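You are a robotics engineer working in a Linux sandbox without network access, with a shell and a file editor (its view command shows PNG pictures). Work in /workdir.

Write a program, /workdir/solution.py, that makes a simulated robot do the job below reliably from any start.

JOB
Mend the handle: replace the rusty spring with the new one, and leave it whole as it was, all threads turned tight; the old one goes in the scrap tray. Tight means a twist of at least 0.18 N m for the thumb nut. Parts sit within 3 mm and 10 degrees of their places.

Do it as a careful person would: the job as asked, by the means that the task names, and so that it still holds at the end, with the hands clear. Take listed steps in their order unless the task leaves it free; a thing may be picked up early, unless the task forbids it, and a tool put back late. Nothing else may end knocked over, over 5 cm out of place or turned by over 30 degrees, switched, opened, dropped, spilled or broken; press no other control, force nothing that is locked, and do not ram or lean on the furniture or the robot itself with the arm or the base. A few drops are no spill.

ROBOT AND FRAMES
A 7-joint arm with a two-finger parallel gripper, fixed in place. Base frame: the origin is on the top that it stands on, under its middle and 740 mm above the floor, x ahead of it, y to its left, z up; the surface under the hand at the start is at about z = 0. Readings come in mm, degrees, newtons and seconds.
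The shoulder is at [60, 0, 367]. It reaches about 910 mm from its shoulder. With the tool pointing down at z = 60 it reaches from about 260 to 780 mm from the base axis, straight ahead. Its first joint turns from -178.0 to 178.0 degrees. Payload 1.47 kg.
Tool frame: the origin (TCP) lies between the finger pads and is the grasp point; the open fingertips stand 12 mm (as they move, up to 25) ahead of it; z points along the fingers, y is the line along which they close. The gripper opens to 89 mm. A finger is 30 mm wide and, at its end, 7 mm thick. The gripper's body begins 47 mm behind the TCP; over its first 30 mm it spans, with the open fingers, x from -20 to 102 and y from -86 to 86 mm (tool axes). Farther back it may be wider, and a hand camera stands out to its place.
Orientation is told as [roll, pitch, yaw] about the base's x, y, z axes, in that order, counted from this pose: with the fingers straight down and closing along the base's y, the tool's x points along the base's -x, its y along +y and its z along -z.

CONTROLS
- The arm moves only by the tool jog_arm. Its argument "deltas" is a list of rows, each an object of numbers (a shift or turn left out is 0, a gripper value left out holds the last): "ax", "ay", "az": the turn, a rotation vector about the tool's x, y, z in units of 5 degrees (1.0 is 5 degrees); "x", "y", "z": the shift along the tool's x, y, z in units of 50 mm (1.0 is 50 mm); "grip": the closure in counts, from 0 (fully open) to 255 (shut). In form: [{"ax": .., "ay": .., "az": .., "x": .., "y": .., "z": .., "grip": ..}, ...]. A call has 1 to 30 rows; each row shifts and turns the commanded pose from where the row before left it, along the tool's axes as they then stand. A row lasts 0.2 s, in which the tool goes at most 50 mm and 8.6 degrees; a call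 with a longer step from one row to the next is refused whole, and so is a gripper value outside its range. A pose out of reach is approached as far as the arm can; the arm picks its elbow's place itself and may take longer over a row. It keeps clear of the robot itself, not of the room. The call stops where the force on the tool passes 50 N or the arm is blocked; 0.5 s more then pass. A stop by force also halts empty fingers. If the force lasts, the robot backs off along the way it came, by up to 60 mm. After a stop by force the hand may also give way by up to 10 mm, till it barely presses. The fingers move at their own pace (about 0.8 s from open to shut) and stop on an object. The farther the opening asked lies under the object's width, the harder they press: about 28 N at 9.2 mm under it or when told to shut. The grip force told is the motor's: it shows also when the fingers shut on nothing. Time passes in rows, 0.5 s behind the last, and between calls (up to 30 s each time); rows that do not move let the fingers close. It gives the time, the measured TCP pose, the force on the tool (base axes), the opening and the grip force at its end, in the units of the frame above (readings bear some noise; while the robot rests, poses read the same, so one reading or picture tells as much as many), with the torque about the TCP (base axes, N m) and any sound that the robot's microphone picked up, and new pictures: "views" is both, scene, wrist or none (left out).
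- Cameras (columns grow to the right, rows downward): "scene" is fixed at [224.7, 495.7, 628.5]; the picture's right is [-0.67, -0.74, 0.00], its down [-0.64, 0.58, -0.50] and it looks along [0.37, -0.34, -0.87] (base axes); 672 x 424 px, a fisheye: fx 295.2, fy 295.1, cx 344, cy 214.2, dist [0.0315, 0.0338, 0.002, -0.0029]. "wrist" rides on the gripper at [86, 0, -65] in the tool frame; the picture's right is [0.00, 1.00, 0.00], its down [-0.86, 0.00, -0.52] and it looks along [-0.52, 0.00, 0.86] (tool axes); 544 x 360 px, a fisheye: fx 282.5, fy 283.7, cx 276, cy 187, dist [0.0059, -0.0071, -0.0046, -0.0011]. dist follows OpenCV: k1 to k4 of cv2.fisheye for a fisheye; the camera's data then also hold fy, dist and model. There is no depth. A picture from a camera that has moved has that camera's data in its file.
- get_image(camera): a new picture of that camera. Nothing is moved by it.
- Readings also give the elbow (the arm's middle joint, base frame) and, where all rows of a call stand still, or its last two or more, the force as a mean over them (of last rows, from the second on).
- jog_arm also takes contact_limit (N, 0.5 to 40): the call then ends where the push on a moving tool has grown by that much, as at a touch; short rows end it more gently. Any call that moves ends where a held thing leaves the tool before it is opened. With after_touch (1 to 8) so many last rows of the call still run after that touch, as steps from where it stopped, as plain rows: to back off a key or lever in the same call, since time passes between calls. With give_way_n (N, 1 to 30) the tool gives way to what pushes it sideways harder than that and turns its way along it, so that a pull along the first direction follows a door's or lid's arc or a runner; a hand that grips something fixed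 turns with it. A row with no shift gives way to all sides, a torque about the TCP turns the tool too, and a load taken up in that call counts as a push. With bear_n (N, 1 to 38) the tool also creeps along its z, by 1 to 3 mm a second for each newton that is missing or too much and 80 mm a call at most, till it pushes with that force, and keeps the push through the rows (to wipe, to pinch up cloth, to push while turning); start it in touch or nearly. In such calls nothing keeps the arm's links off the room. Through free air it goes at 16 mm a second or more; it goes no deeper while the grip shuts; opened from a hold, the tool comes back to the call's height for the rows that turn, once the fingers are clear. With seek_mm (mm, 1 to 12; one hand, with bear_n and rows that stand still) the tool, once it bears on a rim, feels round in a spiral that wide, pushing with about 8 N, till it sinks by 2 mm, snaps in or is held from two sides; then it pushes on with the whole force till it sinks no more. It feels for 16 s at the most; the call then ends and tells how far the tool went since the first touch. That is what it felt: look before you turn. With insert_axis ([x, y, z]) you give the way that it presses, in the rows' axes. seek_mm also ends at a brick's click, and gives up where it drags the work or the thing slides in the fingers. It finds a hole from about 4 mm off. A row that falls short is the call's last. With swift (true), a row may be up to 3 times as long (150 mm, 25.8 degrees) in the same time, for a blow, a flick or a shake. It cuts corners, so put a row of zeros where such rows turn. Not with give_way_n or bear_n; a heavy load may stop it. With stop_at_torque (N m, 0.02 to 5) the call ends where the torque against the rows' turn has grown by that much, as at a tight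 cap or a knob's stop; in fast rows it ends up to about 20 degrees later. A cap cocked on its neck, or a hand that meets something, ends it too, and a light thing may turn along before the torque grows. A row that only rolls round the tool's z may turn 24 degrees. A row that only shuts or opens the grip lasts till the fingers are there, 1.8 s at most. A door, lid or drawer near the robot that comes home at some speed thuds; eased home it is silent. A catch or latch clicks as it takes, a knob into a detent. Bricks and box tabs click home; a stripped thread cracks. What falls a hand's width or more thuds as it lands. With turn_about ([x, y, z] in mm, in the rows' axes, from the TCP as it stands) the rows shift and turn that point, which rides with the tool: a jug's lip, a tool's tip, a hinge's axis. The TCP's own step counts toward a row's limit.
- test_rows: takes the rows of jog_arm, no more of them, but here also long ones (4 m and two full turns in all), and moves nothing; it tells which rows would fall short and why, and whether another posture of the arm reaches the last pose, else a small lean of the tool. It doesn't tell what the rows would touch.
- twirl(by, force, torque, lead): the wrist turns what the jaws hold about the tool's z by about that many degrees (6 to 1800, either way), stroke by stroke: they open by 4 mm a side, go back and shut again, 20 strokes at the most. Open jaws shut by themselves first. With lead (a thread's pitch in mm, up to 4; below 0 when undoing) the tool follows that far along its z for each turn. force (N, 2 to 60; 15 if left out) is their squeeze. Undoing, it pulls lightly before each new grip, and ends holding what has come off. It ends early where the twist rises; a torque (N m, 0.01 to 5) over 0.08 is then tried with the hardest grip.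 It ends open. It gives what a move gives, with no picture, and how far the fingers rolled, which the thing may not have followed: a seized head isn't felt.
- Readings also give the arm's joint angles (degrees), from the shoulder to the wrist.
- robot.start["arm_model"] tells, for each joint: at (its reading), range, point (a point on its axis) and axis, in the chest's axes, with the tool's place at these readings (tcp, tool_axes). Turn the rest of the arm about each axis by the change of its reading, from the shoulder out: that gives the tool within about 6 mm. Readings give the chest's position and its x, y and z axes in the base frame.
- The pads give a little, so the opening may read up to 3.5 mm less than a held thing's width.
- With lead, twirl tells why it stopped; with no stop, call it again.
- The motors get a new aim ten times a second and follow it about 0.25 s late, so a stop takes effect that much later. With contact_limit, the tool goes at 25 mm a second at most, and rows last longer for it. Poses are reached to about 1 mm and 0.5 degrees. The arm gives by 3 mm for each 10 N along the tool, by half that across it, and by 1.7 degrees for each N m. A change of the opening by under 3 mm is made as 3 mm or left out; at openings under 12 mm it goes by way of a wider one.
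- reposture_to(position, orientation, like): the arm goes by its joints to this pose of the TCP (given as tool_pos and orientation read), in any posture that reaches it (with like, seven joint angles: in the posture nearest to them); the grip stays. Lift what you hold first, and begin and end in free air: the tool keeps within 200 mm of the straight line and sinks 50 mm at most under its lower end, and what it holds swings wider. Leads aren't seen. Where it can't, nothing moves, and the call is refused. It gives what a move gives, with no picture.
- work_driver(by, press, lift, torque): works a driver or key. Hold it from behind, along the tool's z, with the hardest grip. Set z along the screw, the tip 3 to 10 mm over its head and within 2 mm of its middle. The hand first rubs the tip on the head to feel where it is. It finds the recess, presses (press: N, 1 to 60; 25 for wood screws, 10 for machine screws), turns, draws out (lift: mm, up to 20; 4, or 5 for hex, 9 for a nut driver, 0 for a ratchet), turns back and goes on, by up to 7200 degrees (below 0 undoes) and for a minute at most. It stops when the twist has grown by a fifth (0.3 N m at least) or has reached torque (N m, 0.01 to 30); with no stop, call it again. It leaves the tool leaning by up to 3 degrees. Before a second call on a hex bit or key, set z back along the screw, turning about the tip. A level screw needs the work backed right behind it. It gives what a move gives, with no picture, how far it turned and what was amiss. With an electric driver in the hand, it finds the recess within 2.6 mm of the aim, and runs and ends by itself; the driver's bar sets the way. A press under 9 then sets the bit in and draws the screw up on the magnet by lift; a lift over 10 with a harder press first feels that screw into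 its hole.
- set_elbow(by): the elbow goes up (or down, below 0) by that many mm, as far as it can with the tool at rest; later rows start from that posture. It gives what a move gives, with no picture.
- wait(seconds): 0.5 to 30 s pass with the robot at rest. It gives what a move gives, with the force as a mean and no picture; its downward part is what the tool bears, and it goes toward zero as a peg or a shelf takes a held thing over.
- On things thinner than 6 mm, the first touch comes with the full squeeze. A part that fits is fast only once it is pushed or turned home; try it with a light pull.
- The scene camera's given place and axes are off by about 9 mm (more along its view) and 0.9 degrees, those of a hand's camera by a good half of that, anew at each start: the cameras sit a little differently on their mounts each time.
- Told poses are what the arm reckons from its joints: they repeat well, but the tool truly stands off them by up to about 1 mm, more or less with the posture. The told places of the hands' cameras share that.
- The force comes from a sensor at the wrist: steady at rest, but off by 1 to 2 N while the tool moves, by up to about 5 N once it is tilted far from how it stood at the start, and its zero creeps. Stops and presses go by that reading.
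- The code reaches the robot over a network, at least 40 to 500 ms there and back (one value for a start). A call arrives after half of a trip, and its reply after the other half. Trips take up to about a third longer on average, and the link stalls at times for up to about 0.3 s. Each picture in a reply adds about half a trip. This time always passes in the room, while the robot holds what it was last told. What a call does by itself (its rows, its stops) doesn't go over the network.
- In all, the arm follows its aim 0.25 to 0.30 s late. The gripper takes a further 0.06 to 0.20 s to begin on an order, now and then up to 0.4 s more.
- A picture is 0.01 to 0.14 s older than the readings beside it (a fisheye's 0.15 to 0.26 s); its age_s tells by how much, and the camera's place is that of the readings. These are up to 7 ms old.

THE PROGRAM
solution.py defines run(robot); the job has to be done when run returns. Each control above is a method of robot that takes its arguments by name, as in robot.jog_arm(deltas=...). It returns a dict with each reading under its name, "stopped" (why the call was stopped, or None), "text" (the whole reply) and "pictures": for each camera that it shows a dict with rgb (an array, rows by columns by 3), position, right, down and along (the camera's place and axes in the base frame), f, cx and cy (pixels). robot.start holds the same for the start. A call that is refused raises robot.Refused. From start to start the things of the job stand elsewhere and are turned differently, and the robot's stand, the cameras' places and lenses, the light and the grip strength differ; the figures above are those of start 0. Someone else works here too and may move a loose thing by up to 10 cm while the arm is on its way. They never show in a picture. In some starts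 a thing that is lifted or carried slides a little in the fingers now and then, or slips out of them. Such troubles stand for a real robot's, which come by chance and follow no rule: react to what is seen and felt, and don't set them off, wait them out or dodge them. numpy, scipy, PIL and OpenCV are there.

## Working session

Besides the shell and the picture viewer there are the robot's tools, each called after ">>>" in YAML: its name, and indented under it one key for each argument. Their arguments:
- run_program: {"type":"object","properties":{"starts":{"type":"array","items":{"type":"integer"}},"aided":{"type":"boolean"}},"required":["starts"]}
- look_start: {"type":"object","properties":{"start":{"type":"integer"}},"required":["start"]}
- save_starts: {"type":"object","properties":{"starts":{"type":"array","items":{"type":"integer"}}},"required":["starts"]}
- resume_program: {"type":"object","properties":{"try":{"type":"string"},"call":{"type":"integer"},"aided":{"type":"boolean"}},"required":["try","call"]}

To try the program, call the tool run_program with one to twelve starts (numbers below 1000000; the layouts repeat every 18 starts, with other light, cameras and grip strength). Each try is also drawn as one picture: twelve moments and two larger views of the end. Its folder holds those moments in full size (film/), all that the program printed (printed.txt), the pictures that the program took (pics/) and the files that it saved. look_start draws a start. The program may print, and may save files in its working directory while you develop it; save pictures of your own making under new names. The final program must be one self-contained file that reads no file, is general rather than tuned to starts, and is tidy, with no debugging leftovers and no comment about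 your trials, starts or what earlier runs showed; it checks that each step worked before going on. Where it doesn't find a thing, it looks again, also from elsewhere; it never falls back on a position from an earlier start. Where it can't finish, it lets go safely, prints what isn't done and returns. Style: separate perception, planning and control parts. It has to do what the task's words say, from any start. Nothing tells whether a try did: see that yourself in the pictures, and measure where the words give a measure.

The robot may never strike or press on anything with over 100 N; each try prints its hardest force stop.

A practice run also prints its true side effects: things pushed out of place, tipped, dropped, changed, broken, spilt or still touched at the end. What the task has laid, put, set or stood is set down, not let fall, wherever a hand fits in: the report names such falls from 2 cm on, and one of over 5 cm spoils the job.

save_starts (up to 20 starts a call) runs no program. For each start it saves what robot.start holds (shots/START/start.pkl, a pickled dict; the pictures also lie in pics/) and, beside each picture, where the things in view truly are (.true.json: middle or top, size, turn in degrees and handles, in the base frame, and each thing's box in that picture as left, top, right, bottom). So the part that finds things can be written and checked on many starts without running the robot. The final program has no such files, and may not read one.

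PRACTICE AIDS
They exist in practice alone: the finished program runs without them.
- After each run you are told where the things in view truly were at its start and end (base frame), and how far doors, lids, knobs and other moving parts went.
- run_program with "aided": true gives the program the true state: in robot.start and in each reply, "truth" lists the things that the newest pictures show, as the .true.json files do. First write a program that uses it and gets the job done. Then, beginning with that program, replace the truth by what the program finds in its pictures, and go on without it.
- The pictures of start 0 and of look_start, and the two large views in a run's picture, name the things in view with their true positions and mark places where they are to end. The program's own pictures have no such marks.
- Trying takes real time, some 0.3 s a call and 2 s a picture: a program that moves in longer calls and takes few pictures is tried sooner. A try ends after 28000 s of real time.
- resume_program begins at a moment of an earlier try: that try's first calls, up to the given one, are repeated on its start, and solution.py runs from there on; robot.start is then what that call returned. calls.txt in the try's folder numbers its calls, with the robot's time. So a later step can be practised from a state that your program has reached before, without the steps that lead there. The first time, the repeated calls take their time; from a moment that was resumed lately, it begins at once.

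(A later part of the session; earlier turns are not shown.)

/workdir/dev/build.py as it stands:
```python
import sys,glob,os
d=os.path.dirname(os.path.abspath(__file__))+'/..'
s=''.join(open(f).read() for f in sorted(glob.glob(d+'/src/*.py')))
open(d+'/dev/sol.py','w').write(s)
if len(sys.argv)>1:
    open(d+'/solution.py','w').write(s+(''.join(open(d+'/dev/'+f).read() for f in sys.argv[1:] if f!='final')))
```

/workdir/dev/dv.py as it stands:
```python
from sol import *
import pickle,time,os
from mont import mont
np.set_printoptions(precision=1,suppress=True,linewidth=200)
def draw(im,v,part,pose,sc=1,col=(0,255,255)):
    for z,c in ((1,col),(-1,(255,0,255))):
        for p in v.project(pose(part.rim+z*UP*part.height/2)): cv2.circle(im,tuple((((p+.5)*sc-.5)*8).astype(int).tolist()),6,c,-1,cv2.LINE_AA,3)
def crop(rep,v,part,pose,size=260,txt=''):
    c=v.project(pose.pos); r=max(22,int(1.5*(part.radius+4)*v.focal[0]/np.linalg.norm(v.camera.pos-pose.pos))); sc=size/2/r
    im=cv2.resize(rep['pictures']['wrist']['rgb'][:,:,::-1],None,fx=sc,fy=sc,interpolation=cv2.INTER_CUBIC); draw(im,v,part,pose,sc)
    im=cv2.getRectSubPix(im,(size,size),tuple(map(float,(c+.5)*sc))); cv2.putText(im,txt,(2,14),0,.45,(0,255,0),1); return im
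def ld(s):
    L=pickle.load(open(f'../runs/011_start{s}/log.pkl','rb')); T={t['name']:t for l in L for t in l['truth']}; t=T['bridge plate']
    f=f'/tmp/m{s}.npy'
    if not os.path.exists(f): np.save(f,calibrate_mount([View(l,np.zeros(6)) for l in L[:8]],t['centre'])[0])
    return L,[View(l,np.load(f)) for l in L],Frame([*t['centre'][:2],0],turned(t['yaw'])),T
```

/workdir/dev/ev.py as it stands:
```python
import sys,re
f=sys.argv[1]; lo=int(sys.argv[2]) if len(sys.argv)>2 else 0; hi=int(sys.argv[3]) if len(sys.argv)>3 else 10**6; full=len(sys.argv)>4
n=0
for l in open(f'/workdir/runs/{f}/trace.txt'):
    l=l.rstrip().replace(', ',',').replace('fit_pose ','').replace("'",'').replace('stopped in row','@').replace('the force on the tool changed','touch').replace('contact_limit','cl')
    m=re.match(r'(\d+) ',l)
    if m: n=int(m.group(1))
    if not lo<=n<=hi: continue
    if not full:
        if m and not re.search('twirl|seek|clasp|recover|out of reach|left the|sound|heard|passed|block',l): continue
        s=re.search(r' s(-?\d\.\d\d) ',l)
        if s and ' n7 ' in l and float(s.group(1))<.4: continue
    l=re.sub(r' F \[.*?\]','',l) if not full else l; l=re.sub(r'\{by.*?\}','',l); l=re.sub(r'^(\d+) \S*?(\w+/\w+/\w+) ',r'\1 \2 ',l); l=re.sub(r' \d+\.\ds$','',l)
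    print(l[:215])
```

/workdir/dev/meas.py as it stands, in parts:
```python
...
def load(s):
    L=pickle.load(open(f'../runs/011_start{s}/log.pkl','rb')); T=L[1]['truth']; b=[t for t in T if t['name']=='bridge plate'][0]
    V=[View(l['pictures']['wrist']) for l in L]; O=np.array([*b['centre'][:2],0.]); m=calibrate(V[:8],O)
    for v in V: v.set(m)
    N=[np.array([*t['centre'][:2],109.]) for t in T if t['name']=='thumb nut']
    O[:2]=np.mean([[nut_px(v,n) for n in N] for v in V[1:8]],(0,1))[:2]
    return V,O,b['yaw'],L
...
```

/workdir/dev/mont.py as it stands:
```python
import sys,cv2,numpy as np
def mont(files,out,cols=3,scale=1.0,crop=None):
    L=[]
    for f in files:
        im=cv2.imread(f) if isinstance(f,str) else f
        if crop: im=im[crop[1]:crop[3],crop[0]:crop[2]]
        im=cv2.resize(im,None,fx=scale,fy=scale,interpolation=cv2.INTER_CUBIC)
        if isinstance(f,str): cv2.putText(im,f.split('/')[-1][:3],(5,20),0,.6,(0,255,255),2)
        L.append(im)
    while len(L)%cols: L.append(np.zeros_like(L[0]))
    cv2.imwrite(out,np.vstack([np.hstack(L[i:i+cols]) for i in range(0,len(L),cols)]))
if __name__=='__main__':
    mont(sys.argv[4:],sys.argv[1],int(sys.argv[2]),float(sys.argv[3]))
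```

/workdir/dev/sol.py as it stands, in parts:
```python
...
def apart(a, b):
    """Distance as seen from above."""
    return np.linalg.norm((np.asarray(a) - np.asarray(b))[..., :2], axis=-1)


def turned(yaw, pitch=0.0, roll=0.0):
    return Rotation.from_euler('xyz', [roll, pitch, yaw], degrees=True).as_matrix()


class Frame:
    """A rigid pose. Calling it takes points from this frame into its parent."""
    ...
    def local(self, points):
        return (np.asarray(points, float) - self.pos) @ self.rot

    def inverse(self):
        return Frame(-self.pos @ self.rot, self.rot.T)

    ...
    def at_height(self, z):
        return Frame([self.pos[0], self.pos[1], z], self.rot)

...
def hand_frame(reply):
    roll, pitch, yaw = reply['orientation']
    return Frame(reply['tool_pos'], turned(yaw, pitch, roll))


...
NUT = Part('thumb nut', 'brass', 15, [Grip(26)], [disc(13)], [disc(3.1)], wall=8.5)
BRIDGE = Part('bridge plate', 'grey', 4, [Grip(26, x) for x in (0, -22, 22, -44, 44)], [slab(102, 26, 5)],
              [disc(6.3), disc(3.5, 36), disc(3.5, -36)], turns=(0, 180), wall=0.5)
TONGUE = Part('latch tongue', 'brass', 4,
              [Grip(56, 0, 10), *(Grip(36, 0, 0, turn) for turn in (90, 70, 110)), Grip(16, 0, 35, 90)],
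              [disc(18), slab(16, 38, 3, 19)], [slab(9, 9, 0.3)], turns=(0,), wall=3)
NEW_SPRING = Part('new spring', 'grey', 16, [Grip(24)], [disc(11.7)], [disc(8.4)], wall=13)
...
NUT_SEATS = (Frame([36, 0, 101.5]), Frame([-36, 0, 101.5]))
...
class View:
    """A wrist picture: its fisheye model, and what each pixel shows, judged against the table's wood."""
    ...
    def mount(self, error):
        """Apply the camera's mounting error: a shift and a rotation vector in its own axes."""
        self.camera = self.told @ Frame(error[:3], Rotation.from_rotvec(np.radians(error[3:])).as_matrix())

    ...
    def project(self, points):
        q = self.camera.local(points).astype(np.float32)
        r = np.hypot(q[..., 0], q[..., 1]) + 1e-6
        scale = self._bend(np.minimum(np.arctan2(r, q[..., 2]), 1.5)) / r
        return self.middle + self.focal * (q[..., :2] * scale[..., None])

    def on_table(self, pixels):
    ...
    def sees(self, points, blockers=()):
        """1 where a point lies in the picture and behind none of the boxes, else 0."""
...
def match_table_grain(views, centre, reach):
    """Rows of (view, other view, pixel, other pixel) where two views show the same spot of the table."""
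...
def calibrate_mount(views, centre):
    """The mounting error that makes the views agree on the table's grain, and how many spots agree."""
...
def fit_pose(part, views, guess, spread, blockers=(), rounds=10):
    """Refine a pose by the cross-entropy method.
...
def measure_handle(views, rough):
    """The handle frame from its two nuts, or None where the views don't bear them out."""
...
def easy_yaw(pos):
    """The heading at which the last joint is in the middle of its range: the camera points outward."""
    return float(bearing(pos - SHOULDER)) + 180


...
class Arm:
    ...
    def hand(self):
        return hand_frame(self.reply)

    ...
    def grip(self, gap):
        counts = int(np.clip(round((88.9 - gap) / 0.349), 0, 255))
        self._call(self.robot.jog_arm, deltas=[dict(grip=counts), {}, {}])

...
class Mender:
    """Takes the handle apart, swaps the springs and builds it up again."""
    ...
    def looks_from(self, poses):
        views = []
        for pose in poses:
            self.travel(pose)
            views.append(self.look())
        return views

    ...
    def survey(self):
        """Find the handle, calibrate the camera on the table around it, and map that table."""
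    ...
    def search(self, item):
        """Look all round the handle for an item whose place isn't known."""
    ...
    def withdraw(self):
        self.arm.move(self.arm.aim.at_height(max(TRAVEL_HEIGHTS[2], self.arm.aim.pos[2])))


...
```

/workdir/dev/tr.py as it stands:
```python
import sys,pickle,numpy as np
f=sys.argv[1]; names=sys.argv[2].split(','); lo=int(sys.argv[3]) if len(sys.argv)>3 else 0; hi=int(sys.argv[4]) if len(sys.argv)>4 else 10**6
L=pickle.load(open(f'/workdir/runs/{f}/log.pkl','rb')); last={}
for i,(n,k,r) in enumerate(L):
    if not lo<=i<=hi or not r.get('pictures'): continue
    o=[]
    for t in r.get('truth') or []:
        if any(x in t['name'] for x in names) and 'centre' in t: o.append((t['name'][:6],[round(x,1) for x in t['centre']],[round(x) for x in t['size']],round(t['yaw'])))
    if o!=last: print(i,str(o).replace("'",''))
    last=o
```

```bash
cd /workdir; python3 dev/ev.py 014_start22 1 330 | grep -v "scrap tray" | cut -c1-200 | head -60;  python3 dev/tr.py 014_start22 "new spring,nut" 20 300 | cut -c1-200
```

```text
   # calibrate_mount [-1.7,3.93,-4.21,-0.03,0.2,-0.32] 577
   # spot_handle ([441.1,39.6,0.0],[-136.1,0.0,0.0])
   # thumb nut n7 ([416.5,14.0,101.3],[-136.1,0.0,0.0]) d[1.3,-0.6,-0.2] s0.74
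   # thumb nut n7 ([467.5,65.2,101.3],[-136.1,0.0,0.0]) d[0.5,0.6,-0.2] s0.78
   # measure_handle ([442.0,39.6,0.0],[-135.0,0.0,0.0])
   # new spring n7 ([337.4,-114.6,6.3],[-135.0,0.0,0.0]) d[-0.8,-0.3,-1.7] s0.66
22 take/unscrew/twirl t111 [415.0,14.8,124.0] [0.1,-0.9,25.1] g 40.8 j [-77,18,73,151,-38,28,-176]  fingers rolled: -880.0
24 take/unscrew/twirl t187 [415.6,15.2,127.1] [-0.7,-0.1,25.7] g 40.8 j [-77,17,74,151,-37,29,-176]  fingers rolled: -900.0
26 take/unscrew/twirl t234 [414.8,15.6,133.6] [-0.4,0.0,25.5] g 26.7 j [-83,22,80,150,-43,33,-172]  fingers rolled: -540.0 | stopped: it has come off its thread and is still held
   # thumb nut n1 ([415.3,14.5,113.4],[25.5,0.0,0.0]) d[0.6,-1.1,0.0] s0.96
   # plan_set_down ([425.9,196.7,27.6],[-135.0,0.0,0.0])
43 take/unscrew/twirl t325 [466.4,65.7,124.2] [0.5,-0.7,25.5] g 40.8 j [-48,21,53,140,-33,31,-173]  fingers rolled: -880.0
45 take/unscrew/twirl t400 [466.0,65.8,126.4] [-0.1,-0.4,25.4] g 40.8 j [-42,18,48,140,-28,30,-176]  fingers rolled: -900.0
47 take/unscrew/twirl t446 [466.3,65.7,132.4] [0.1,0.0,25.8] g 26.7 j [-47,19,53,140,-29,32,-175]  fingers rolled: -540.0 | stopped: it has come off its thread and is still held
   # thumb nut n1 ([466.4,66.7,112.3],[25.8,0.0,0.0]) d[0.1,1.0,0.0] s0.99
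   # plan_set_down ([553.3,10.8,27.6],[-135.8,0.0,0.0])
50 set_down/travel/move t449 [467.6,64.3,149.7] [0.1,0.0,23.7] g 0.0 j [-55,18,62,140,-29,35,-174]  @ 1: the held thing left the tool; the commanded pose is now the measured one
51 recover/grip t451 [467.6,64.3,149.7] [0.1,-0.1,23.7] g 33.9 j [-55,18,62,140,-29,35,-174]
   # thumb nut n7 ([467.2,58.6,107.8],[-135.8,0.0,0.0]) d[-0.1,-0.4,6.3] s0.56
   # thumb nut n3 ([466.7,60.2,108.0],[-87.9,34.9,3.8]) d[-0.2,0.2,-0.2] s0.83
   # plan_grasp (([472.6,53.7,129.9],[-129.9,3.2,-21.5]),42)
   # thumb nut n1 ([467.8,61.1,108.0],[-87.9,34.9,3.8]) d[1.0,0.9,0.0] s0.89
81 pick_up/clasp/grip t509 [472.4,55.4,130.2] [-21.6,3.2,-129.6] g 25.2 j [-59,39,61,126,-23,51,-34]
   # plan_set_down ([319.8,92.7,28.7],[-135.8,-25.1,0.0])
98 take_from_seat/clasp/grip t535 [440.7,40.4,114.0] [-0.1,-0.1,-135.8] g 26.1 j [-52,18,54,145,-34,28,-14]
   # plan_set_down ([373.6,310.1,24.0],[-135.8,0.0,0.0])
112 take_from_seat/clasp/grip t559 [447.7,33.2,105.7] [-0.3,0.2,-136.0] g 56.1 j [-49,20,49,144,-35,27,-14]
   # plan_set_down ([350.8,190.2,20.8],[-136.0,0.0,0.0])
127 take_from_seat/clasp/grip t585 [439.9,40.9,96.7] [0.0,0.0,-135.4] g 24.0 j [-44,20,45,145,-36,25,-12]
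   # plan_set_down ([562.3,210.8,31.7],[-135.8,0.0,0.0])
   # rusty spring n3 ([565.2,210.0,9.8],[-135.2,-0.4,-0.5]) d[-0.1,0.0,-0.1] s0.64
   # new spring n3 ([337.4,-114.6,7.0],[-135.8,0.8,-4.5]) d[0.2,-0.0,0.0] s0.77
   # plan_grasp (([337.4,-114.6,28.2],[164.2,0.0,0.0]),40)
   # new spring n1 ([338.0,-115.9,8.0],[-135.8,0.0,0.0]) d[0.6,-1.3,0.0] s0.74
154 pick_up/clasp/grip t635 [338.0,-115.8,28.4] [0.1,-0.3,164.5] g 24.0 j [-28,22,-1,159,-26,0,12]
   # new spring n1 ([442.2,38.0,129.5],[-75.9,-0.1,0.1]) d[1.5,-2.5,0.5] s0.69
162 fit_spring/lower_into/seek t668 [441.5,43.8,96.9] [0.1,0.2,-137.6] g 23.7 j [-25,16,28,146,-20,21,-21] {bear_n: 6,seek_mm: 4}
   # new spring n3 ([441.8,41.3,75.4],[-135.8,0.0,0.0]) d[1.3,0.6,-1.6] s0.60
179 fit_spring/clasp/grip t693 [441.7,41.3,97.2] [0.4,0.1,-135.6] g 23.7 j [-25,15,28,146,-21,21,-23]
   # new spring n3 ([442.3,39.2,75.1],[-135.8,0.0,0.0]) d[1.8,-1.4,-1.9] s0.60
197 fit_spring/clasp/grip t720 [440.4,41.1,97.3] [0.0,0.0,-135.8] g 23.7 j [-25,15,28,146,-20,21,-24]
   # new spring n3 ([442.0,39.2,75.0],[-135.8,0.0,0.0]) d[1.4,-1.4,-2.0] s0.57
215 fit_spring/clasp/grip t746 [440.8,41.2,97.4] [0.0,0.0,-135.7] g 23.7 j [-25,15,28,146,-20,21,-23]
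   # new spring n3 ([441.6,39.4,75.3],[-135.8,0.0,0.0]) d[1.0,-1.3,-1.7] s0.59
233 fit_spring/clasp/grip t772 [440.6,40.3,97.1] [-0.1,0.0,-135.8] g 23.7 j [-25,15,28,146,-20,21,-24]
237 recover/move t778 [439.8,41.0,150.0] [0.0,0.0,-135.8] g 35.7 j [-29,4,35,147,-5,30,-35] {cl: 20}
   # new spring n7 ([441.5,38.9,74.5],[-135.8,0.0,0.0]) d[-1.2,0.2,5.5] s0.56
   # new spring n3 ([441.4,37.7,76.0],[-0.6,1.5,-3.3]) d[0.3,-0.3,0.4] s0.54
   # new spring n3 ([442.4,38.5,75.2],[-135.8,0.0,0.0]) d[1.8,-2.1,-1.8] s0.58
271 fit_spring/clasp/grip t841 [440.4,40.9,96.9] [0.2,0.0,-135.8] g 23.7 j [-17,14,21,147,-15,20,-27]
   # new spring n3 ([442.4,39.1,75.0],[-135.8,0.0,0.0]) d[1.8,-1.6,-2.0] s0.59
290 fit_spring/clasp/grip t869 [441.7,40.4,96.9] [0.0,0.0,-135.8] g 23.1 j [-15,14,19,147,-13,20,-28]
   # new spring n3 ([442.4,38.5,75.5],[-135.8,0.0,0.0]) d[1.8,-2.2,-1.5] s0.57
305 fit_spring/clasp/grip t893 [439.8,40.0,97.9] [-0.1,0.0,-135.8] g 22.8 j [-17,14,21,147,-14,20,-28]
   # new spring n3 ([442.7,39.7,75.2],[-135.8,0.0,0.0]) d[2.2,-0.9,-1.8] s0.60
323 fit_spring/clasp/grip t920 [441.1,41.9,97.2] [0.0,0.0,-135.7] g 21.9 j [-17,14,21,147,-15,20,-27]
329 recover/move t927 [441.0,40.8,149.5] [0.0,0.0,-135.6] g 35.7 j [-20,4,26,147,-4,30,-36] {cl: 20}
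27 [(new sp, [336.0, -114.0, 8.0], [24, 24, 16], -100), (thumb , [466.0, 66.0, 102.0], [27, 27, 15], -135), (thumb , [415.0, 15.0, 112.0], [27, 27, 15], 24)]
48 [(new sp, [336.0, -114.0, 8.0], [24, 24, 16], -100), (thumb , [466.0, 66.0, 113.0], [27, 27, 15], 25), (thumb , [426.0, 197.0, 8.0], [27, 27, 15], -137)]
54 [(new sp, [336.0, -114.0, 8.0], [24, 24, 16], -100), (thumb , [466.0, 61.0, 109.0], [27, 27, 15], 18), (thumb , [426.0, 197.0, 8.0], [27, 27, 15], -137)]
130 [(new sp, [336.0, -114.0, 8.0], [24, 24, 16], -100), (thumb , [313.0, 85.0, 8.0], [27, 27, 15], 22), (thumb , [426.0, 197.0, 8.0], [27, 27, 15], -137)]
159 [(new sp, [439.0, 39.0, 129.0], [24, 24, 16], -39), (thumb , [313.0, 85.0, 8.0], [27, 27, 15], 22), (thumb , [426.0, 197.0, 8.0], [27, 27, 15], -137)]
168 [(new sp, [439.0, 42.0, 77.0], [24, 24, 16], -39), (thumb , [313.0, 85.0, 8.0], [27, 27, 15], 22), (thumb , [426.0, 197.0, 8.0], [27, 27, 15], -137)]
187 [(new sp, [440.0, 40.0, 77.0], [24, 24, 16], -38), (thumb , [313.0, 85.0, 8.0], [27, 27, 15], 22), (thumb , [426.0, 197.0, 8.0], [27, 27, 15], -137)]
205 [(new sp, [439.0, 40.0, 77.0], [24, 24, 16], -37), (thumb , [313.0, 85.0, 8.0], [27, 27, 15], 22), (thumb , [426.0, 197.0, 8.0], [27, 27, 15], -137)]
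223 [(new sp, [439.0, 40.0, 77.0], [24, 24, 16], -36), (thumb , [313.0, 85.0, 8.0], [27, 27, 15], 22), (thumb , [426.0, 197.0, 8.0], [27, 27, 15], -137)]
240 [(new sp, [440.0, 39.0, 77.0], [24, 24, 16], -34), (thumb , [313.0, 85.0, 8.0], [27, 27, 15], 22), (thumb , [426.0, 197.0, 8.0], [27, 27, 15], -137)]
279 [(new sp, [440.0, 40.0, 77.0], [24, 24, 16], -32), (thumb , [313.0, 85.0, 8.0], [27, 27, 15], 22), (thumb , [426.0, 197.0, 8.0], [27, 27, 15], -137)]
296 [(new sp, [439.0, 39.0, 77.0], [24, 24, 16], -29), (thumb , [313.0, 85.0, 8.0], [27, 27, 15], 22), (thumb , [426.0, 197.0, 8.0], [27, 27, 15], -137)]
```

```bash
cd /workdir; cat > dev/collect2.py <<'E'

def run(robot):
    m=Mender(robot); m.survey(); s=m.site; m.arm.grip(89)
    for nut,turns in zip(s.nuts,((120,40,-40,-120),(-120,-40,40,120))):
        p=nut.seat.pos
        m.looks_from([Frame(p,turned(easy_yaw(p)+t)).at_height(134) for t in turns])
    p=s.handle.pos
    m.looks_from([Frame(p,turned(easy_yaw(p)+t)).at_height(140) for t in (120,0,-120)])
    m.withdraw()
E
python3 dev/build.py collect2.py rec.py
```

```text
(no output)
```

>>> run_program:
  starts: [19,22,25,26,27,28,29,30,20,23]

```text
start 19: the program ran to its end; ended at 84 s after 43 calls; force stops 0; side effects: none; picture: runs/015_start19/film.png
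truly, at the start (base frame, mm): spring seat middle [340.0, -183.0, 65.0], turned 180.0 degrees; new spring middle [168.0, -247.0, 8.0], turned -31.0 degrees; latch tongue middle [340.0, -193.0, 87.0], turned 180.0 degrees; bridge plate middle [340.0, -183.0, 92.0], turned -180.0 degrees; thumb nut middle [376.0, -183.0, 102.0], turned -180.0 degrees; thumb nut middle [304.0, -183.0, 102.0], turned -180.0 degrees; rusty spring middle [340.0, -183.0, 77.0], turned 180.0 degrees; handle scrap top [545.0, -148.0, 4.0], turned -177.0 degrees; scrap tray middle [545.0, -148.0, 12.0], turned -177.0 degrees; handle leaflet middle [218.0, -428.0, 133.0], turned -170.0 degrees
truly, at the end (base frame, mm): spring seat middle [340.0, -183.0, 65.0], turned 180.0 degrees; new spring middle [168.0, -247.0, 8.0], turned -31.0 degrees; latch tongue middle [340.0, -193.0, 87.0], turned 180.0 degrees; bridge plate middle [340.0, -183.0, 92.0], turned -180.0 degrees; thumb nut middle [376.0, -183.0, 102.0], turned -180.0 degrees; thumb nut middle [304.0, -183.0, 102.0], turned -180.0 degrees; rusty spring middle [340.0, -183.0, 77.0], turned 180.0 degrees; handle scrap top [545.0, -148.0, 4.0], turned -177.0 degrees; handle leaflet middle [218.0, -428.0, 133.0], turned -170.0 degrees; scrap tray middle [545.0, -148.0, 12.0], turned -177.0 degrees

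start 22: the program ran to its end; ended at 78 s after 40 calls; force stops 0; side effects: none; picture: runs/015_start22/film.png
truly, at the start (base frame, mm): spring seat middle [441.0, 40.0, 65.0], turned -135.0 degrees; new spring middle [336.0, -114.0, 8.0], turned -100.0 degrees; latch tongue middle [448.0, 33.0, 87.0], turned -135.0 degrees; bridge plate middle [441.0, 40.0, 92.0], turned -135.0 degrees; thumb nut middle [466.0, 66.0, 102.0], turned -135.0 degrees; thumb nut middle [415.0, 15.0, 102.0], turned -135.0 degrees; rusty spring middle [441.0, 40.0, 77.0], turned -135.0 degrees; handle scrap top [561.0, 210.0, 4.0], turned -132.0 degrees; handle leaflet middle [568.0, -211.0, 133.0], turned -137.0 degrees
truly, at the end (base frame, mm): spring seat middle [441.0, 40.0, 65.0], turned -135.0 degrees; new spring middle [336.0, -114.0, 8.0], turned -100.0 degrees; latch tongue middle [448.0, 33.0, 87.0], turned -135.0 degrees; bridge plate middle [441.0, 40.0, 92.0], turned -135.0 degrees; thumb nut middle [466.0, 66.0, 102.0], turned -135.0 degrees; thumb nut middle [415.0, 15.0, 102.0], turned -135.0 degrees; rusty spring middle [441.0, 40.0, 77.0], turned -135.0 degrees; handle scrap top [561.0, 210.0, 4.0], turned -132.0 degrees; scrap tray middle [561.0, 210.0, 12.0], turned -132.0 degrees; handle leaflet middle [568.0, -211.0, 133.0], turned -137.0 degrees

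start 25: the program ran to its end; ended at 81 s after 43 calls; force stops 0; side effects: none; picture: runs/015_start25/film.png
truly, at the start (base frame, mm): new spring middle [317.0, -187.0, 8.0], turned -151.0 degrees; latch tongue middle [377.0, -38.0, 87.0], turned -135.0 degrees; bridge plate middle [370.0, -30.0, 92.0], turned -135.0 degrees; thumb nut middle [395.0, -5.0, 102.0], turned -135.0 degrees; thumb nut middle [344.0, -56.0, 102.0], turned -135.0 degrees; handle scrap top [490.0, 139.0, 4.0], turned -132.0 degrees; handle leaflet middle [577.0, -100.0, 133.0], turned -136.0 degrees; scrap tray middle [490.0, 139.0, 12.0], turned -132.0 degrees
truly, at the end (base frame, mm): new spring middle [317.0, -187.0, 8.0], turned -151.0 degrees; latch tongue middle [377.0, -38.0, 87.0], turned -135.0 degrees; bridge plate middle [370.0, -30.0, 92.0], turned -135.0 degrees; thumb nut middle [395.0, -5.0, 102.0], turned -135.0 degrees; thumb nut middle [344.0, -56.0, 102.0], turned -135.0 degrees; handle scrap top [490.0, 139.0, 4.0], turned -132.0 degrees; handle leaflet middle [577.0, -100.0, 133.0], turned -136.0 degrees; scrap tray middle [490.0, 139.0, 12.0], turned -132.0 degrees

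start 26: the program ran to its end; ended at 89 s after 40 calls; force stops 0; side effects: none; picture: runs/015_start26/film.png
truly, at the start (base frame, mm): spring seat middle [283.0, 290.0, 65.0], turned -90.0 degrees; new spring middle [354.0, 213.0, 8.0], turned 23.0 degrees; latch tongue middle [293.0, 290.0, 87.0], turned -90.0 degrees; bridge plate middle [283.0, 290.0, 92.0], turned -90.0 degrees; thumb nut middle [283.0, 326.0, 102.0], turned -90.0 degrees; thumb nut middle [283.0, 254.0, 102.0], turned -90.0 degrees; handle scrap top [248.0, 495.0, 4.0], turned -87.0 degrees; scrap tray middle [248.0, 495.0, 12.0], turned -87.0 degrees
truly, at the end (base frame, mm): new spring middle [354.0, 213.0, 8.0], turned 23.0 degrees; latch tongue middle [293.0, 290.0, 87.0], turned -90.0 degrees; bridge plate middle [283.0, 290.0, 92.0], turned -90.0 degrees; thumb nut middle [283.0, 326.0, 102.0], turned -90.0 degrees; thumb nut middle [283.0, 254.0, 102.0], turned -90.0 degrees; handle scrap top [248.0, 495.0, 4.0], turned -87.0 degrees; scrap tray middle [248.0, 495.0, 12.0], turned -87.0 degrees; handle leaflet middle [566.0, 305.0, 133.0], turned -92.0 degrees

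start 27: the program ran to its end; ended at 95 s after 46 calls; force stops 0; side effects: none; picture: runs/015_start27/film.png
truly, at the start (base frame, mm): spring seat middle [190.0, -283.0, 65.0], turned 180.0 degrees; new spring middle [28.0, -338.0, 8.0], turned -88.0 degrees; latch tongue middle [190.0, -293.0, 87.0], turned 180.0 degrees; bridge plate middle [190.0, -283.0, 92.0], turned -180.0 degrees; thumb nut middle [226.0, -283.0, 102.0], turned -180.0 degrees; thumb nut middle [154.0, -283.0, 102.0], turned -180.0 degrees; rusty spring middle [190.0, -283.0, 77.0], turned 180.0 degrees; handle scrap top [395.0, -248.0, 4.0], turned -177.0 degrees; scrap tray middle [395.0, -248.0, 12.0], turned -177.0 degrees
truly, at the end (base frame, mm): new spring middle [28.0, -338.0, 8.0], turned -88.0 degrees; latch tongue middle [190.0, -293.0, 87.0], turned 180.0 degrees; bridge plate middle [190.0, -283.0, 92.0], turned -180.0 degrees; thumb nut middle [226.0, -283.0, 102.0], turned -180.0 degrees; thumb nut middle [154.0, -283.0, 102.0], turned -180.0 degrees; handle scrap top [395.0, -248.0, 4.0], turned -177.0 degrees; handle leaflet middle [189.0, -501.0, 133.0], turned -180.0 degrees; scrap tray middle [395.0, -248.0, 12.0], turned -177.0 degrees

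start 28: the program ran to its end; ended at 88 s after 40 calls; force stops 0; side effects: none; picture: runs/015_start28/film.png
truly, at the start (base frame, mm): spring seat middle [490.0, -231.0, 65.0], turned -45.0 degrees; new spring middle [641.0, -326.0, 8.0], turned 127.0 degrees; latch tongue middle [497.0, -224.0, 87.0], turned -45.0 degrees; bridge plate middle [490.0, -231.0, 92.0], turned -45.0 degrees; thumb nut middle [465.0, -206.0, 102.0], turned -45.0 degrees; thumb nut middle [515.0, -257.0, 102.0], turned -45.0 degrees; handle scrap top [320.0, -111.0, 4.0], turned -42.0 degrees; scrap tray middle [320.0, -111.0, 12.0], turned -42.0 degrees
truly, at the end (base frame, mm): spring seat middle [490.0, -231.0, 65.0], turned -45.0 degrees; new spring middle [641.0, -326.0, 8.0], turned 127.0 degrees; latch tongue middle [497.0, -224.0, 87.0], turned -45.0 degrees; bridge plate middle [490.0, -231.0, 92.0], turned -45.0 degrees; thumb nut middle [465.0, -206.0, 102.0], turned -45.0 degrees; thumb nut middle [515.0, -257.0, 102.0], turned -45.0 degrees; handle scrap top [320.0, -111.0, 4.0], turned -42.0 degrees; handle leaflet middle [697.0, -166.0, 133.0], turned -46.0 degrees; scrap tray middle [320.0, -111.0, 12.0], turned -42.0 degrees

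start 29: the program ran to its end; ended at 89 s after 43 calls; force stops 0; side effects: none; picture: runs/015_start29/film.png
truly, at the start (base frame, mm): spring seat middle [340.0, -183.0, 65.0], turned 180.0 degrees; new spring middle [403.0, -255.0, 8.0], turned 46.0 degrees; latch tongue middle [340.0, -193.0, 87.0], turned 180.0 degrees; bridge plate middle [340.0, -183.0, 92.0], turned -180.0 degrees; thumb nut middle [376.0, -183.0, 102.0], turned -180.0 degrees; thumb nut middle [304.0, -183.0, 102.0], turned -180.0 degrees; rusty spring middle [340.0, -183.0, 77.0], turned 180.0 degrees; handle scrap top [545.0, -148.0, 4.0], turned -177.0 degrees; scrap tray middle [545.0, -148.0, 12.0], turned -177.0 degrees
truly, at the end (base frame, mm): spring seat middle [340.0, -183.0, 65.0], turned 180.0 degrees; new spring middle [403.0, -255.0, 8.0], turned 46.0 degrees; latch tongue middle [340.0, -193.0, 87.0], turned 180.0 degrees; bridge plate middle [340.0, -183.0, 92.0], turned -180.0 degrees; thumb nut middle [376.0, -183.0, 102.0], turned -180.0 degrees; thumb nut middle [304.0, -183.0, 102.0], turned -180.0 degrees; rusty spring middle [340.0, -183.0, 77.0], turned 180.0 degrees; handle scrap top [545.0, -148.0, 4.0], turned -177.0 degrees; handle leaflet middle [216.0, -426.0, 133.0], turned 172.0 degrees; scrap tray middle [545.0, -148.0, 12.0], turned -177.0 degrees

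start 30: the program ran to its end; ended at 79 s after 40 calls; force stops 0; side effects: none; picture: runs/015_start30/film.png
truly, at the start (base frame, mm): spring seat middle [240.0, -283.0, 65.0], turned 180.0 degrees; new spring middle [319.0, -219.0, 8.0], turned -108.0 degrees; latch tongue middle [240.0, -293.0, 87.0], turned 180.0 degrees; bridge plate middle [240.0, -283.0, 92.0], turned -180.0 degrees; thumb nut middle [276.0, -283.0, 102.0], turned -180.0 degrees; thumb nut middle [204.0, -283.0, 102.0], turned -180.0 degrees; handle scrap top [445.0, -248.0, 4.0], turned -177.0 degrees; handle leaflet middle [327.0, -548.0, 133.0], turned -174.0 degrees
truly, at the end (base frame, mm): new spring middle [319.0, -219.0, 8.0], turned -108.0 degrees; latch tongue middle [240.0, -293.0, 87.0], turned 180.0 degrees; bridge plate middle [240.0, -283.0, 92.0], turned -180.0 degrees; thumb nut middle [276.0, -283.0, 102.0], turned -180.0 degrees; thumb nut middle [204.0, -283.0, 102.0], turned -180.0 degrees; handle scrap top [445.0, -248.0, 4.0], turned -177.0 degrees; scrap tray middle [445.0, -248.0, 12.0], turned -177.0 degrees; handle leaflet middle [327.0, -548.0, 133.0], turned -174.0 degrees

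start 20: the program ran to its end; ended at 87 s after 40 calls; force stops 0; side effects: none; picture: runs/015_start20/film.png
truly, at the start (base frame, mm): spring seat middle [283.0, 390.0, 65.0], turned -90.0 degrees; new spring middle [322.0, 250.0, 8.0], turned -151.0 degrees; latch tongue middle [293.0, 390.0, 87.0], turned -90.0 degrees; bridge plate middle [283.0, 390.0, 92.0], turned -90.0 degrees; thumb nut middle [283.0, 426.0, 102.0], turned -90.0 degrees; thumb nut middle [283.0, 354.0, 102.0], turned -90.0 degrees; handle scrap top [248.0, 595.0, 4.0], turned -87.0 degrees; scrap tray middle [248.0, 595.0, 12.0], turned -87.0 degrees; handle leaflet middle [530.0, 475.0, 133.0], turned -81.0 degrees
truly, at the end (base frame, mm): new spring middle [322.0, 250.0, 8.0], turned -151.0 degrees; latch tongue middle [293.0, 390.0, 87.0], turned -90.0 degrees; bridge plate middle [283.0, 390.0, 92.0], turned -90.0 degrees; thumb nut middle [283.0, 426.0, 102.0], turned -90.0 degrees; thumb nut middle [283.0, 354.0, 102.0], turned -90.0 degrees; handle scrap top [248.0, 595.0, 4.0], turned -87.0 degrees; handle leaflet middle [530.0, 475.0, 133.0], turned -81.0 degrees; scrap tray middle [248.0, 595.0, 12.0], turned -87.0 degrees

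start 23: the program ran to its end; ended at 91 s after 40 calls; force stops 0; side effects: none; picture: runs/015_start23/film.png
truly, at the start (base frame, mm): new spring middle [295.0, 84.0, 8.0], turned -152.0 degrees; latch tongue middle [306.0, -38.0, 87.0], turned -135.0 degrees; bridge plate middle [299.0, -30.0, 92.0], turned -135.0 degrees; thumb nut middle [325.0, -5.0, 102.0], turned -135.0 degrees; thumb nut middle [274.0, -56.0, 102.0], turned -135.0 degrees; handle scrap top [419.0, 139.0, 4.0], turned -132.0 degrees; scrap tray middle [419.0, 139.0, 12.0], turned -132.0 degrees; handle leaflet middle [476.0, -160.0, 133.0], turned -134.0 degrees
truly, at the end (base frame, mm): new spring middle [295.0, 84.0, 8.0], turned -152.0 degrees; latch tongue middle [306.0, -38.0, 87.0], turned -135.0 degrees; bridge plate middle [299.0, -30.0, 92.0], turned -135.0 degrees; thumb nut middle [325.0, -5.0, 102.0], turned -135.0 degrees; thumb nut middle [274.0, -56.0, 102.0], turned -135.0 degrees; handle scrap top [419.0, 139.0, 4.0], turned -132.0 degrees; handle leaflet middle [476.0, -160.0, 133.0], turned -134.0 degrees; scrap tray middle [419.0, 139.0, 12.0], turned -132.0 degrees
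```

```bash
cd /workdir/dev; cat >> dv.py <<'E'

def rl(run):
    "log of a run with decoded pictures: list of (name, kwargs, reply)"
    L=pickle.load(open(f'/workdir/runs/{run}/log.pkl','rb'))
    for n,k,r in L:
        for p in r['pictures'].values(): p['rgb']=cv2.imdecode(p['rgb'],1)
    return L
def truth(r,name): return [t for t in r.get('truth') or [] if t['name']==name]
E
cat > t7.py <<'E'
from dv import *
import sol
D={}
for s in (19,22,25,26,27,28,29,30,20,23):
    L=rl(f'015_start{s}'); R=[r for n,k,r in L[1:] if r['pictures']][-18:]
    V=[View(r,np.zeros(6)) for r in R]; c=np.mean([v.hand.pos for v in V[7:]],0)
    m,_=calibrate_mount(V[:7],c)
    for v in V: v.mount(m)
    h=measure_handle(V[:7],next(filter(None,map(spot_handle,V[:7]))))
    M7=match_table_grain(V[:7],c,3); M18=match_table_grain(V,c,4)
    S=[]
    for i,v in enumerate(V):
        for k,seat in enumerate(NUT_SEATS):
            g=h@seat
            if v.sees(g(NUT.rim[NUT.outer])).mean()<.75: continue
            f=fit_pose(NUT,[v],g,(1.5,1.5,0,0,0,0)); S.append((i,k,*v.project(f.pose.pos),f.score))
    # test pictures from the full run
    O=rl(('013' if s in(20,23) else '014')+f'_start{s}'); T=[]
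    for n,k,r in O[1:]:
        if not r['pictures'] or r['tool_pos'][2]>151: continue
        v=None
        for part in (NUT,TONGUE,BRIDGE,NEW_SPRING):
            for t in truth(r,part.name):
                P=np.array(t['centre'],float); d=hand_frame(r).local(P)
                if np.hypot(*d[:2])>14 or d[2]<-80: continue
                if part is NUT and d[2]<-40: P[2]-=.5*(P[2] in(8,102))
                g=Frame(P,turned(t['yaw']))@Frame([0,-10*(part is TONGUE),0]); v=v or View(r,m)
                f=fit_pose(part,[v],g,(2,2,0,0,0,0 if part.round else 2))
                if f.score>.6: T.append((part.name,v.told,v.hand,v.project(f.pose.pos),g.pos,d[2]>-40))
    for v in V: v.kinds=v.colour=v.light=v.valid=None
    D[s]=(V,m,h,M7,M18,np.array(S),T); print(s,len(M7),len(M18),len(S),len(T),np.round(np.array(S)[:,4],2).min())
pickle.dump(D,open('/tmp/cal.pkl','wb'))
E
time python3 t7.py
```

```text
19 409 2401 34 22 0.61
22 604 3021 34 28 0.74
25 403 1977 33 18 0.72
26 599 3460 34 13 0.7
27 374 2833 33 15 0.76
28 418 1713 33 20 0.72
29 572 2940 34 28 0.59
30 425 3095 33 17 0.65
20 548 2817 33 10 0.68
23 496 2619 33 4 0.7
real	1m39.006s
user	1m39.597s
sys	0m0.569s
```

```bash
cd /workdir/dev; cat > t8.py <<'E'
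from dv import *
D=pickle.load(open('/tmp/cal.pkl','rb'))
def on_level(v,px,z):
    p=v.on_table(px); c=v.camera.pos; return c+(p-c)*((c[2]-z)/c[2])
def solve(V,m,h,M,S,wg,wn,freez=False):
    ex=np.array([8,8,8,1,1,1.]); n0=np.array([h(s.pos)[:2] for s in NUT_SEATS]).ravel()
    def f(x):
        e=np.zeros((2,len(M),3)); rn=[]
        for i,v in enumerate(V):
            v.mount(x[:6])
            for k in (0,1):
                r=M[:,k]==i
                if r.any(): e[k,r]=on_level(v,M[r,2+2*k:4+2*k],x[10]*freez)
            for s in S[S[:,0]==i]:
                p=on_level(v,s[2:4],101.5+x[10]*freez); rn+=list((p[:2]-x[6+2*int(s[1]):8+2*int(s[1])])*120/np.linalg.norm(p-v.camera.pos))
        g=(e[0]-e[1])[:,:2].ravel(); g=np.sign(g)*np.sqrt(np.log1p((g/.7)**2))*.7
        return np.r_[g*wg/np.sqrt(max(len(M),1)/100),np.array(rn)*wn,x[:6]/ex*.5,x[10]]
    r=least_squares(f,np.r_[m,n0,0]); return r.x
def ev(m,T,V):
    v=V[0]; told=v.told; out=[]
    for name,t,hand,px,P,near in T:
        v.told=t; v.mount(m); out.append([*((on_level(v,px,P[2])-P)@hand.rot)[:2],near,name=='new spring'])
    v.told=told; return np.array(out)
cfg={'base':None,'g7+nuts all':(0,range(18),1,3),'g7+nuts all w6':(0,range(18),1,6),'g18':(1,[],1,0),'g18+nuts':(1,range(18),1,3),'g18+nuts freez':(1,range(18),1,3,True),'g7+nut0':(0,range(11),1,3),'g7+centre':(0,[*range(7),15,16,17],1,3),'nuts only':(0,range(18),0,3)}
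for name,c in cfg.items():
    rows=[]
    for s,(V,m,h,M7,M18,S,T) in D.items():
        x=m if c is None else solve(V,m,h,(M7,M18)[c[0]],S[np.isin(S[:,0],list(c[1]))],*c[2:])
        e=ev(x[:6],T,V); e=e[e[:,3]==0]; rows.append(np.r_[e[e[:,2]==1,:2].mean(0) if (e[:,2]==1).any() else [0,0],e[e[:,2]==0,:2].mean(0)])
    rows=np.array(rows); print(name,'mean',rows.mean(0).round(2).tolist(),'sd',rows.std(0).round(2).tolist(),'max',np.abs(rows).max(0).round(1).tolist())
E
time python3 t8.py
```

```text
base mean [-0.17, 0.36, nan, nan] sd [1.05, 0.73, nan, nan] max [2.6, 1.5, nan, nan]
g7+nuts all mean [0.36, 0.05, nan, nan] sd [0.8, 0.76, nan, nan] max [1.8, 1.3, nan, nan]
g7+nuts all w6 mean [0.4, 0.03, nan, nan] sd [0.8, 0.76, nan, nan] max [1.8, 1.3, nan, nan]
g18 mean [-0.21, 0.16, nan, nan] sd [0.83, 0.79, nan, nan] max [1.7, 1.6, nan, nan]
g18+nuts mean [0.36, 0.03, nan, nan] sd [0.8, 0.76, nan, nan] max [1.8, 1.3, nan, nan]
g18+nuts freez mean [0.38, 0.03, nan, nan] sd [0.79, 0.77, nan, nan] max [1.8, 1.3, nan, nan]
g7+nut0 mean [0.25, 0.08, nan, nan] sd [0.79, 0.75, nan, nan] max [1.6, 1.3, nan, nan]
g7+centre mean [0.29, 0.06, nan, nan] sd [0.77, 0.75, nan, nan] max [1.6, 1.3, nan, nan]
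nuts only mean [0.46, 0.02, nan, nan] sd [0.81, 0.77, nan, nan] max [1.9, 1.4, nan, nan]/workdir/dev/t8.py:29: RuntimeWarning: Mean of empty slice.
  e=ev(x[:6],T,V); e=e[e[:,3]==0]; rows.append(np.r_[e[e[:,2]==1,:2].mean(0) if (e[:,2]==1).any() else [0,0],e[e[:,2]==0,:2].mean(0)])
numpy/_core/_methods.py:136: RuntimeWarning: invalid value encountered in divide
  ret = um.true_divide(

real	0m27.033s
user	0m48.410s
sys	0m0.068s
```

```bash
cd /workdir/dev; cat > t9.py <<'E'
exec(open('t8.py').read().split("cfg=")[0])
import re
def felt(s):
    P=[np.array(eval(re.search(r'\[.*?\]',l).group(0))) for l in open('../runs/'+('013' if s in(20,23) else '014')+f'_start{s}/trace.txt') if 'unscrew/twirl' in l]
    return np.array(P)
cfg={'base':None,'g7+nuts all':(0,range(18),1,3),'g18':(1,[],1,0),'g7+nut0':(0,range(11),1,3),'g7+centre':(0,[*range(7),15,16,17],1,3),'g7+nuts7':(0,range(7),1,3)}
for name,c in cfg.items():
    ys=[];fs=[];xs=[]
    for s,(V,m,h,M7,M18,S,T) in D.items():
        x=np.r_[m,np.array([h(q.pos)[:2] for q in NUT_SEATS]).ravel()] if c is None else solve(V,m,h,(M7,M18)[c[0]],S[np.isin(S[:,0],list(c[1]))],*c[2:])
        v=V[0]; told=v.told; y=[]
        for nm,t,hand,px,P,near in T:
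            v.told=t; v.mount(x[:6])
            if near and nm in('thumb nut','bridge plate'): y.append(hand.local(on_level(v,px,P[2]))[1])
        v.told=told; ys.append(np.median(y) if y else 0); F=felt(s)
        fs.append([F[apart(F,n)<9,:2].mean(0)-n[:2] for n in np.c_[x[6:10].reshape(2,2),[0,0]]])
    fs=np.array(fs); print(name,'y in hand',np.round(ys,1).tolist(),'| felt-seen rms',np.sqrt((fs**2).mean()).round(2),'max',np.abs(fs).max().round(1))
E
python3 t9.py
```

```text
base y in hand [1.1, -0.9, -0.0, 0.3, -0.1, 0.3, -0.3, 1.4, 1.4, 0.0] | felt-seen rms 0.77 max 1.5
g7+nuts all y in hand [0.8, -1.4, -0.2, -0.2, -0.5, -0.0, -0.7, 1.0, 1.2, 0.0] | felt-seen rms 0.77 max 1.5
g18 y in hand [0.8, -1.3, -0.1, -0.1, -0.4, 0.1, -0.6, 1.2, 1.4, 0.0] | felt-seen rms 0.77 max 1.5
g7+nut0 y in hand [0.9, -1.3, -0.2, -0.1, -0.4, -0.0, -0.7, 1.0, 1.2, 0.0] | felt-seen rms 0.77 max 1.5
g7+centre y in hand [0.8, -1.3, -0.3, -0.2, -0.4, -0.0, -0.7, 1.0, 1.2, 0.0] | felt-seen rms 0.77 max 1.4
g7+nuts7 y in hand [0.9, -1.2, -0.3, -0.0, -0.4, 0.1, -0.6, 1.0, 1.2, 0.0] | felt-seen rms 0.77 max 1.5
```

```bash
cd /workdir/dev; cat > t10.py <<'E'
exec(open('t8.py').read().split("cfg=")[0])
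import re
def felt(s):
    return [[np.array(eval(g)) for g in re.findall(r'\[.*?\]',l)[:2]] for l in open('../runs/'+('013' if s in(20,23) else '014')+f'_start{s}/trace.txt') if '/twirl' in l and 'nothing' not in l and 'hard' not in l]
for s,(V,m,h,M7,M18,S,T) in D.items():
    x=solve(V,m,h,M7,S,1,3); N=np.c_[x[6:10].reshape(2,2),[0,0]]; o=[]
    for p,a in felt(s)[:12 if s in(19,20,25) else 6]:
        n=N[apart(N,p).argmin()]; o.append((round(a[2]),*((n-p)@turned(a[2]))[:2].round(1).tolist()))
    print(s,str(o).replace(' ',''))
    res=[]
    for i in range(7,15):
        V[i].mount(x[:6]); q=S[(S[:,0]==i)&(S[:,1]==(i>10))][0]; res.append(((on_level(V[i],q[2:4],101.5)-N[int(i>10)])[:2]).round(1).tolist())
    print('     near residuals',str(res).replace(' ',''),'dist',apart(*N).round(2),'dmount',(x[:6]-m).round(1).tolist())
E
python3 t10.py
```

```text
19 [(-60,0.2,-0.6),(-60,0.6,-0.6),(-60,1.2,-0.5),(-59,0.9,-0.6),(-60,0.5,-0.6),(-60,1.0,-0.6),(0,-0.5,-0.8),(-11,-0.9,-0.9),(155,-0.0,1.0),(-10,0.1,-1.1),(-10,0.2,-1.2),(139,-0.8,0.6)]
     near residuals [[0.1,0.5],[-0.1,0.0],[0.4,-0.5],[-0.0,-0.1],[-0.1,0.1],[0.3,-0.3],[-0.1,-0.2],[-0.0,0.3]] dist 72.14 dmount [-0.4, 0.6, -0.9, 0.1, 0.1, -0.0]
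22 [(25,1.0,-1.2),(26,0.3,-1.3),(26,0.8,-2.1),(26,0.8,-1.0),(25,1.1,-1.2),(26,0.9,-1.0)]
     near residuals [[-0.1,-0.2],[-0.2,-0.1],[0.4,-0.4],[-0.1,0.1],[-0.1,0.2],[0.3,-0.2],[0.1,0.4],[-0.1,-0.2]] dist 72.25 dmount [-0.8, 0.3, -0.9, 0.0, 0.1, -0.0]
25 [(15,-0.7,-0.5),(16,-1.5,-0.5),(16,-0.5,-0.4),(25,-1.0,-0.4),(25,-0.8,-0.5),(25,-0.6,0.1),(-13,-0.2,-0.9),(7,-1.1,-0.5),(64,-1.0,0.5),(24,-0.7,-0.4),(24,-1.2,-0.5),(72,-1.4,0.4)]
     near residuals [[-0.2,0.3],[-0.6,-0.0],[0.0,0.1],[-0.2,0.2],[-0.3,-0.1],[0.3,-0.3],[0.1,0.1],[-0.0,0.1]] dist 72.29 dmount [-0.0, 0.0, -0.6, -0.0, -0.0, 0.1]
26 [(20,-1.2,-0.8),(20,-0.9,-0.5),(20,-0.4,-0.1),(70,-1.0,-0.2),(80,-1.0,0.1),(70,-1.0,-0.6)]
     near residuals [[-0.3,-0.1],[0.0,-0.4],[0.7,0.1],[-0.1,0.2],[-0.2,0.2],[0.4,0.2],[-0.1,-0.1],[-0.4,0.0]] dist 72.02 dmount [-0.7, 0.1, -0.4, 0.0, 0.1, -0.0]
27 [(-49,-0.6,-0.6),(-48,-1.1,-0.7),(-48,0.3,-0.2),(-90,-0.8,-0.8),(-91,-1.2,-0.8),(-91,0.0,-1.2)]
     near residuals [[-0.0,-0.0],[0.3,0.1],[-0.2,-0.1],[-0.2,-0.1],[0.8,0.2],[-0.3,-0.5],[0.0,0.1],[-0.1,0.2]] dist 72.18 dmount [-0.5, -0.3, -0.6, -0.1, 0.1, -0.0]
28 [(-15,0.7,-0.4),(-15,0.9,-0.3),(-15,0.6,-0.1),(-5,0.5,-0.4),(-15,0.4,-0.5),(-15,0.6,-0.2)]
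     near residuals [[0.0,0.2],[0.1,-0.1],[0.2,0.0],[-0.2,-0.2],[-0.3,-0.5],[0.0,0.3],[0.3,0.0],[-0.1,-0.1]] dist 72.1 dmount [-0.5, 0.3, -0.8, 0.0, 0.1, -0.1]
29 [(-60,-0.9,0.7),(-60,-0.5,0.5),(-60,-0.2,0.9),(-60,-0.3,0.9),(-60,-0.5,0.7),(-60,0.1,0.6)]
     near residuals [[-0.2,-0.0],[0.2,-0.1],[0.4,-0.3],[-0.2,-0.0],[-0.1,0.4],[0.2,-0.5],[0.2,0.1],[-0.2,0.1]] dist 72.25 dmount [-0.8, 0.4, -0.8, 0.0, 0.1, -0.0]
30 [(-90,-1.5,0.4),(-90,-1.0,0.4),(174,-0.0,-1.3),(-87,-1.0,0.9),(-80,-1.0,0.4),(-80,-1.3,0.8)]
     near residuals [[0.1,-0.1],[-0.0,0.3],[0.1,-0.4],[-0.1,-0.1],[-0.3,0.2],[-0.1,-0.4],[-0.1,0.0],[0.1,0.1]] dist 72.11 dmount [-0.7, 0.9, -1.7, 0.1, 0.1, 0.0]
20 [(80,0.1,-1.3),(80,0.4,-1.3),(82,0.3,-1.3),(80,0.8,-0.9),(80,-0.0,-1.1),(80,0.5,-1.2),(50,0.4,-0.4),(49,-0.1,-0.5),(105,-0.1,-1.1),(59,0.8,-0.7),(60,1.2,-0.6),(104,0.3,-1.0)]
     near residuals [[-0.2,0.1],[-0.1,0.0],[0.3,0.4],[-0.1,-0.1],[-0.2,0.3],[0.1,0.0],[-0.1,0.3],[0.1,-0.1]] dist 72.25 dmount [-0.3, -0.1, -0.5, -0.0, 0.0, 0.0]
23 [(5,0.2,1.4),(5,-0.3,1.4),(5,-0.1,1.6),(-15,0.7,1.5),(16,0.3,1.1),(15,0.3,0.8)]
     near residuals [[-0.1,0.3],[-0.0,0.1],[0.1,-0.3],[0.1,0.2],[-0.2,0.3],[0.1,-0.2],[0.1,0.2],[-0.1,-0.0]] dist 72.29 dmount [-0.4, 0.1, -0.2, 0.0, 0.0, 0.0]
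```

```bash
cd /workdir/dev; cat > t11.py <<'E'
from dv import *
D=pickle.load(open('/tmp/cal.pkl','rb'))
np.set_printoptions(precision=2,suppress=True)
for s in (19,22,23):
    for v in D[s][0][::2]:
        r=v.hand.inverse()@v.told; print(s,v.hand.pos,round(v.hand.yaw),r.pos,r.angles)
E
python3 t11.py
```

```text
19 [ 334.9 -185.2  260. ] 146 [-86.87   0.67  64.55] [ 89.95  -0.02 148.88]
19 [ 335.4 -186.1  205. ] 11 [-86.33  -1.08  64.85] [ 89.89  -0.04 148.88]
19 [ 446.  -185.9  225.1] -171 [-85.99   0.71  64.65] [ 89.93   0.02 148.82]
19 [ 335.4 -186.3  204.1] -79 [-85.68  -0.09  64.8 ] [ 89.95   0.01 148.87]
19 [ 304.7 -183.9  134. ] -177 [-86.3    0.93  64.65] [ 89.87   0.   148.82]
19 [ 304.5 -183.5  134.4] 23 [-86.94  -1.15  64.9 ] [ 89.89  -0.07 148.85]
19 [ 376.3 -183.4  133.4] 110 [-87.28   0.25  64.4 ] [ 89.97  -0.01 148.79]
19 [ 375.7 -183.7  133.5] -90 [-85.43  -0.05  64.7 ] [ 89.94  -0.02 148.86]
19 [ 340.7 -183.8  139.3] 147 [-86.89   0.86  64.7 ] [ 89.89   0.04 148.83]
22 [441.1  38.6 260.3] -174 [-87.37   0.81  64.85] [ 89.97   0.03 148.97]
22 [441.8  38.6 205.4] 51 [-86.17  -1.21  64.6 ] [ 89.96   0.   148.77]
22 [519.6 116.  224.6] -131 [-86.56   1.12  64.76] [ 90.03  -0.07 148.98]
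22 [441.9  38.5 204.4] -39 [-85.38   0.05  64.7 ] [ 90.05  -0.06 148.85]
22 [416.7  14.5 134.2] -138 [-86.75   0.98  64.7 ] [ 89.99  -0.07 148.89]
22 [416.2  14.5 133.9] 62 [-86.19  -1.37  64.65] [ 90.03   0.1  148.85]
22 [467.6  64.9 133.7] 149 [-87.65   0.18  64.85] [ 89.96   0.09 148.91]
22 [468.1  65.1 134. ] -51 [-85.55   0.1   65.  ] [ 90.05  -0.09 148.8 ]
22 [442.   39.9 139.7] -174 [-87.03   0.93  64.76] [ 89.98   0.04 148.94]
23 [356.6 -41.7 260.1] 172 [-85.91  -1.08  64.75] [ 89.9    0.03 148.88]
23 [357.3 -42.1 205.1] 37 [-85.74   1.08  64.8 ] [ 89.94  -0.02 148.83]
23 [371.5  43.5 225.3] -137 [-86.63  -0.86  64.85] [ 89.94   0.04 148.91]
23 [357.2 -41.6 205. ] -53 [-87.12   0.23  64.66] [ 89.95  -0.05 148.93]
23 [273.7 -55.2 134. ] -154 [-86.3   -1.08  64.61] [ 89.91   0.06 148.91]
23 [273.9 -55.7 134.3] 46 [-85.67   0.92  65.05] [ 89.91  -0.07 148.86]
23 [325.1  -4.6 133.7] 139 [-85.44  -0.6   65.  ] [ 89.91   0.01 148.85]
23 [325.4  -5.  134. ] -61 [-87.27   0.24  64.8 ] [ 89.93  -0.03 148.93]
23 [299.5 -29.9 139.9] 173 [-86.03  -0.89  64.7 ] [ 89.96   0.09 148.82]
```

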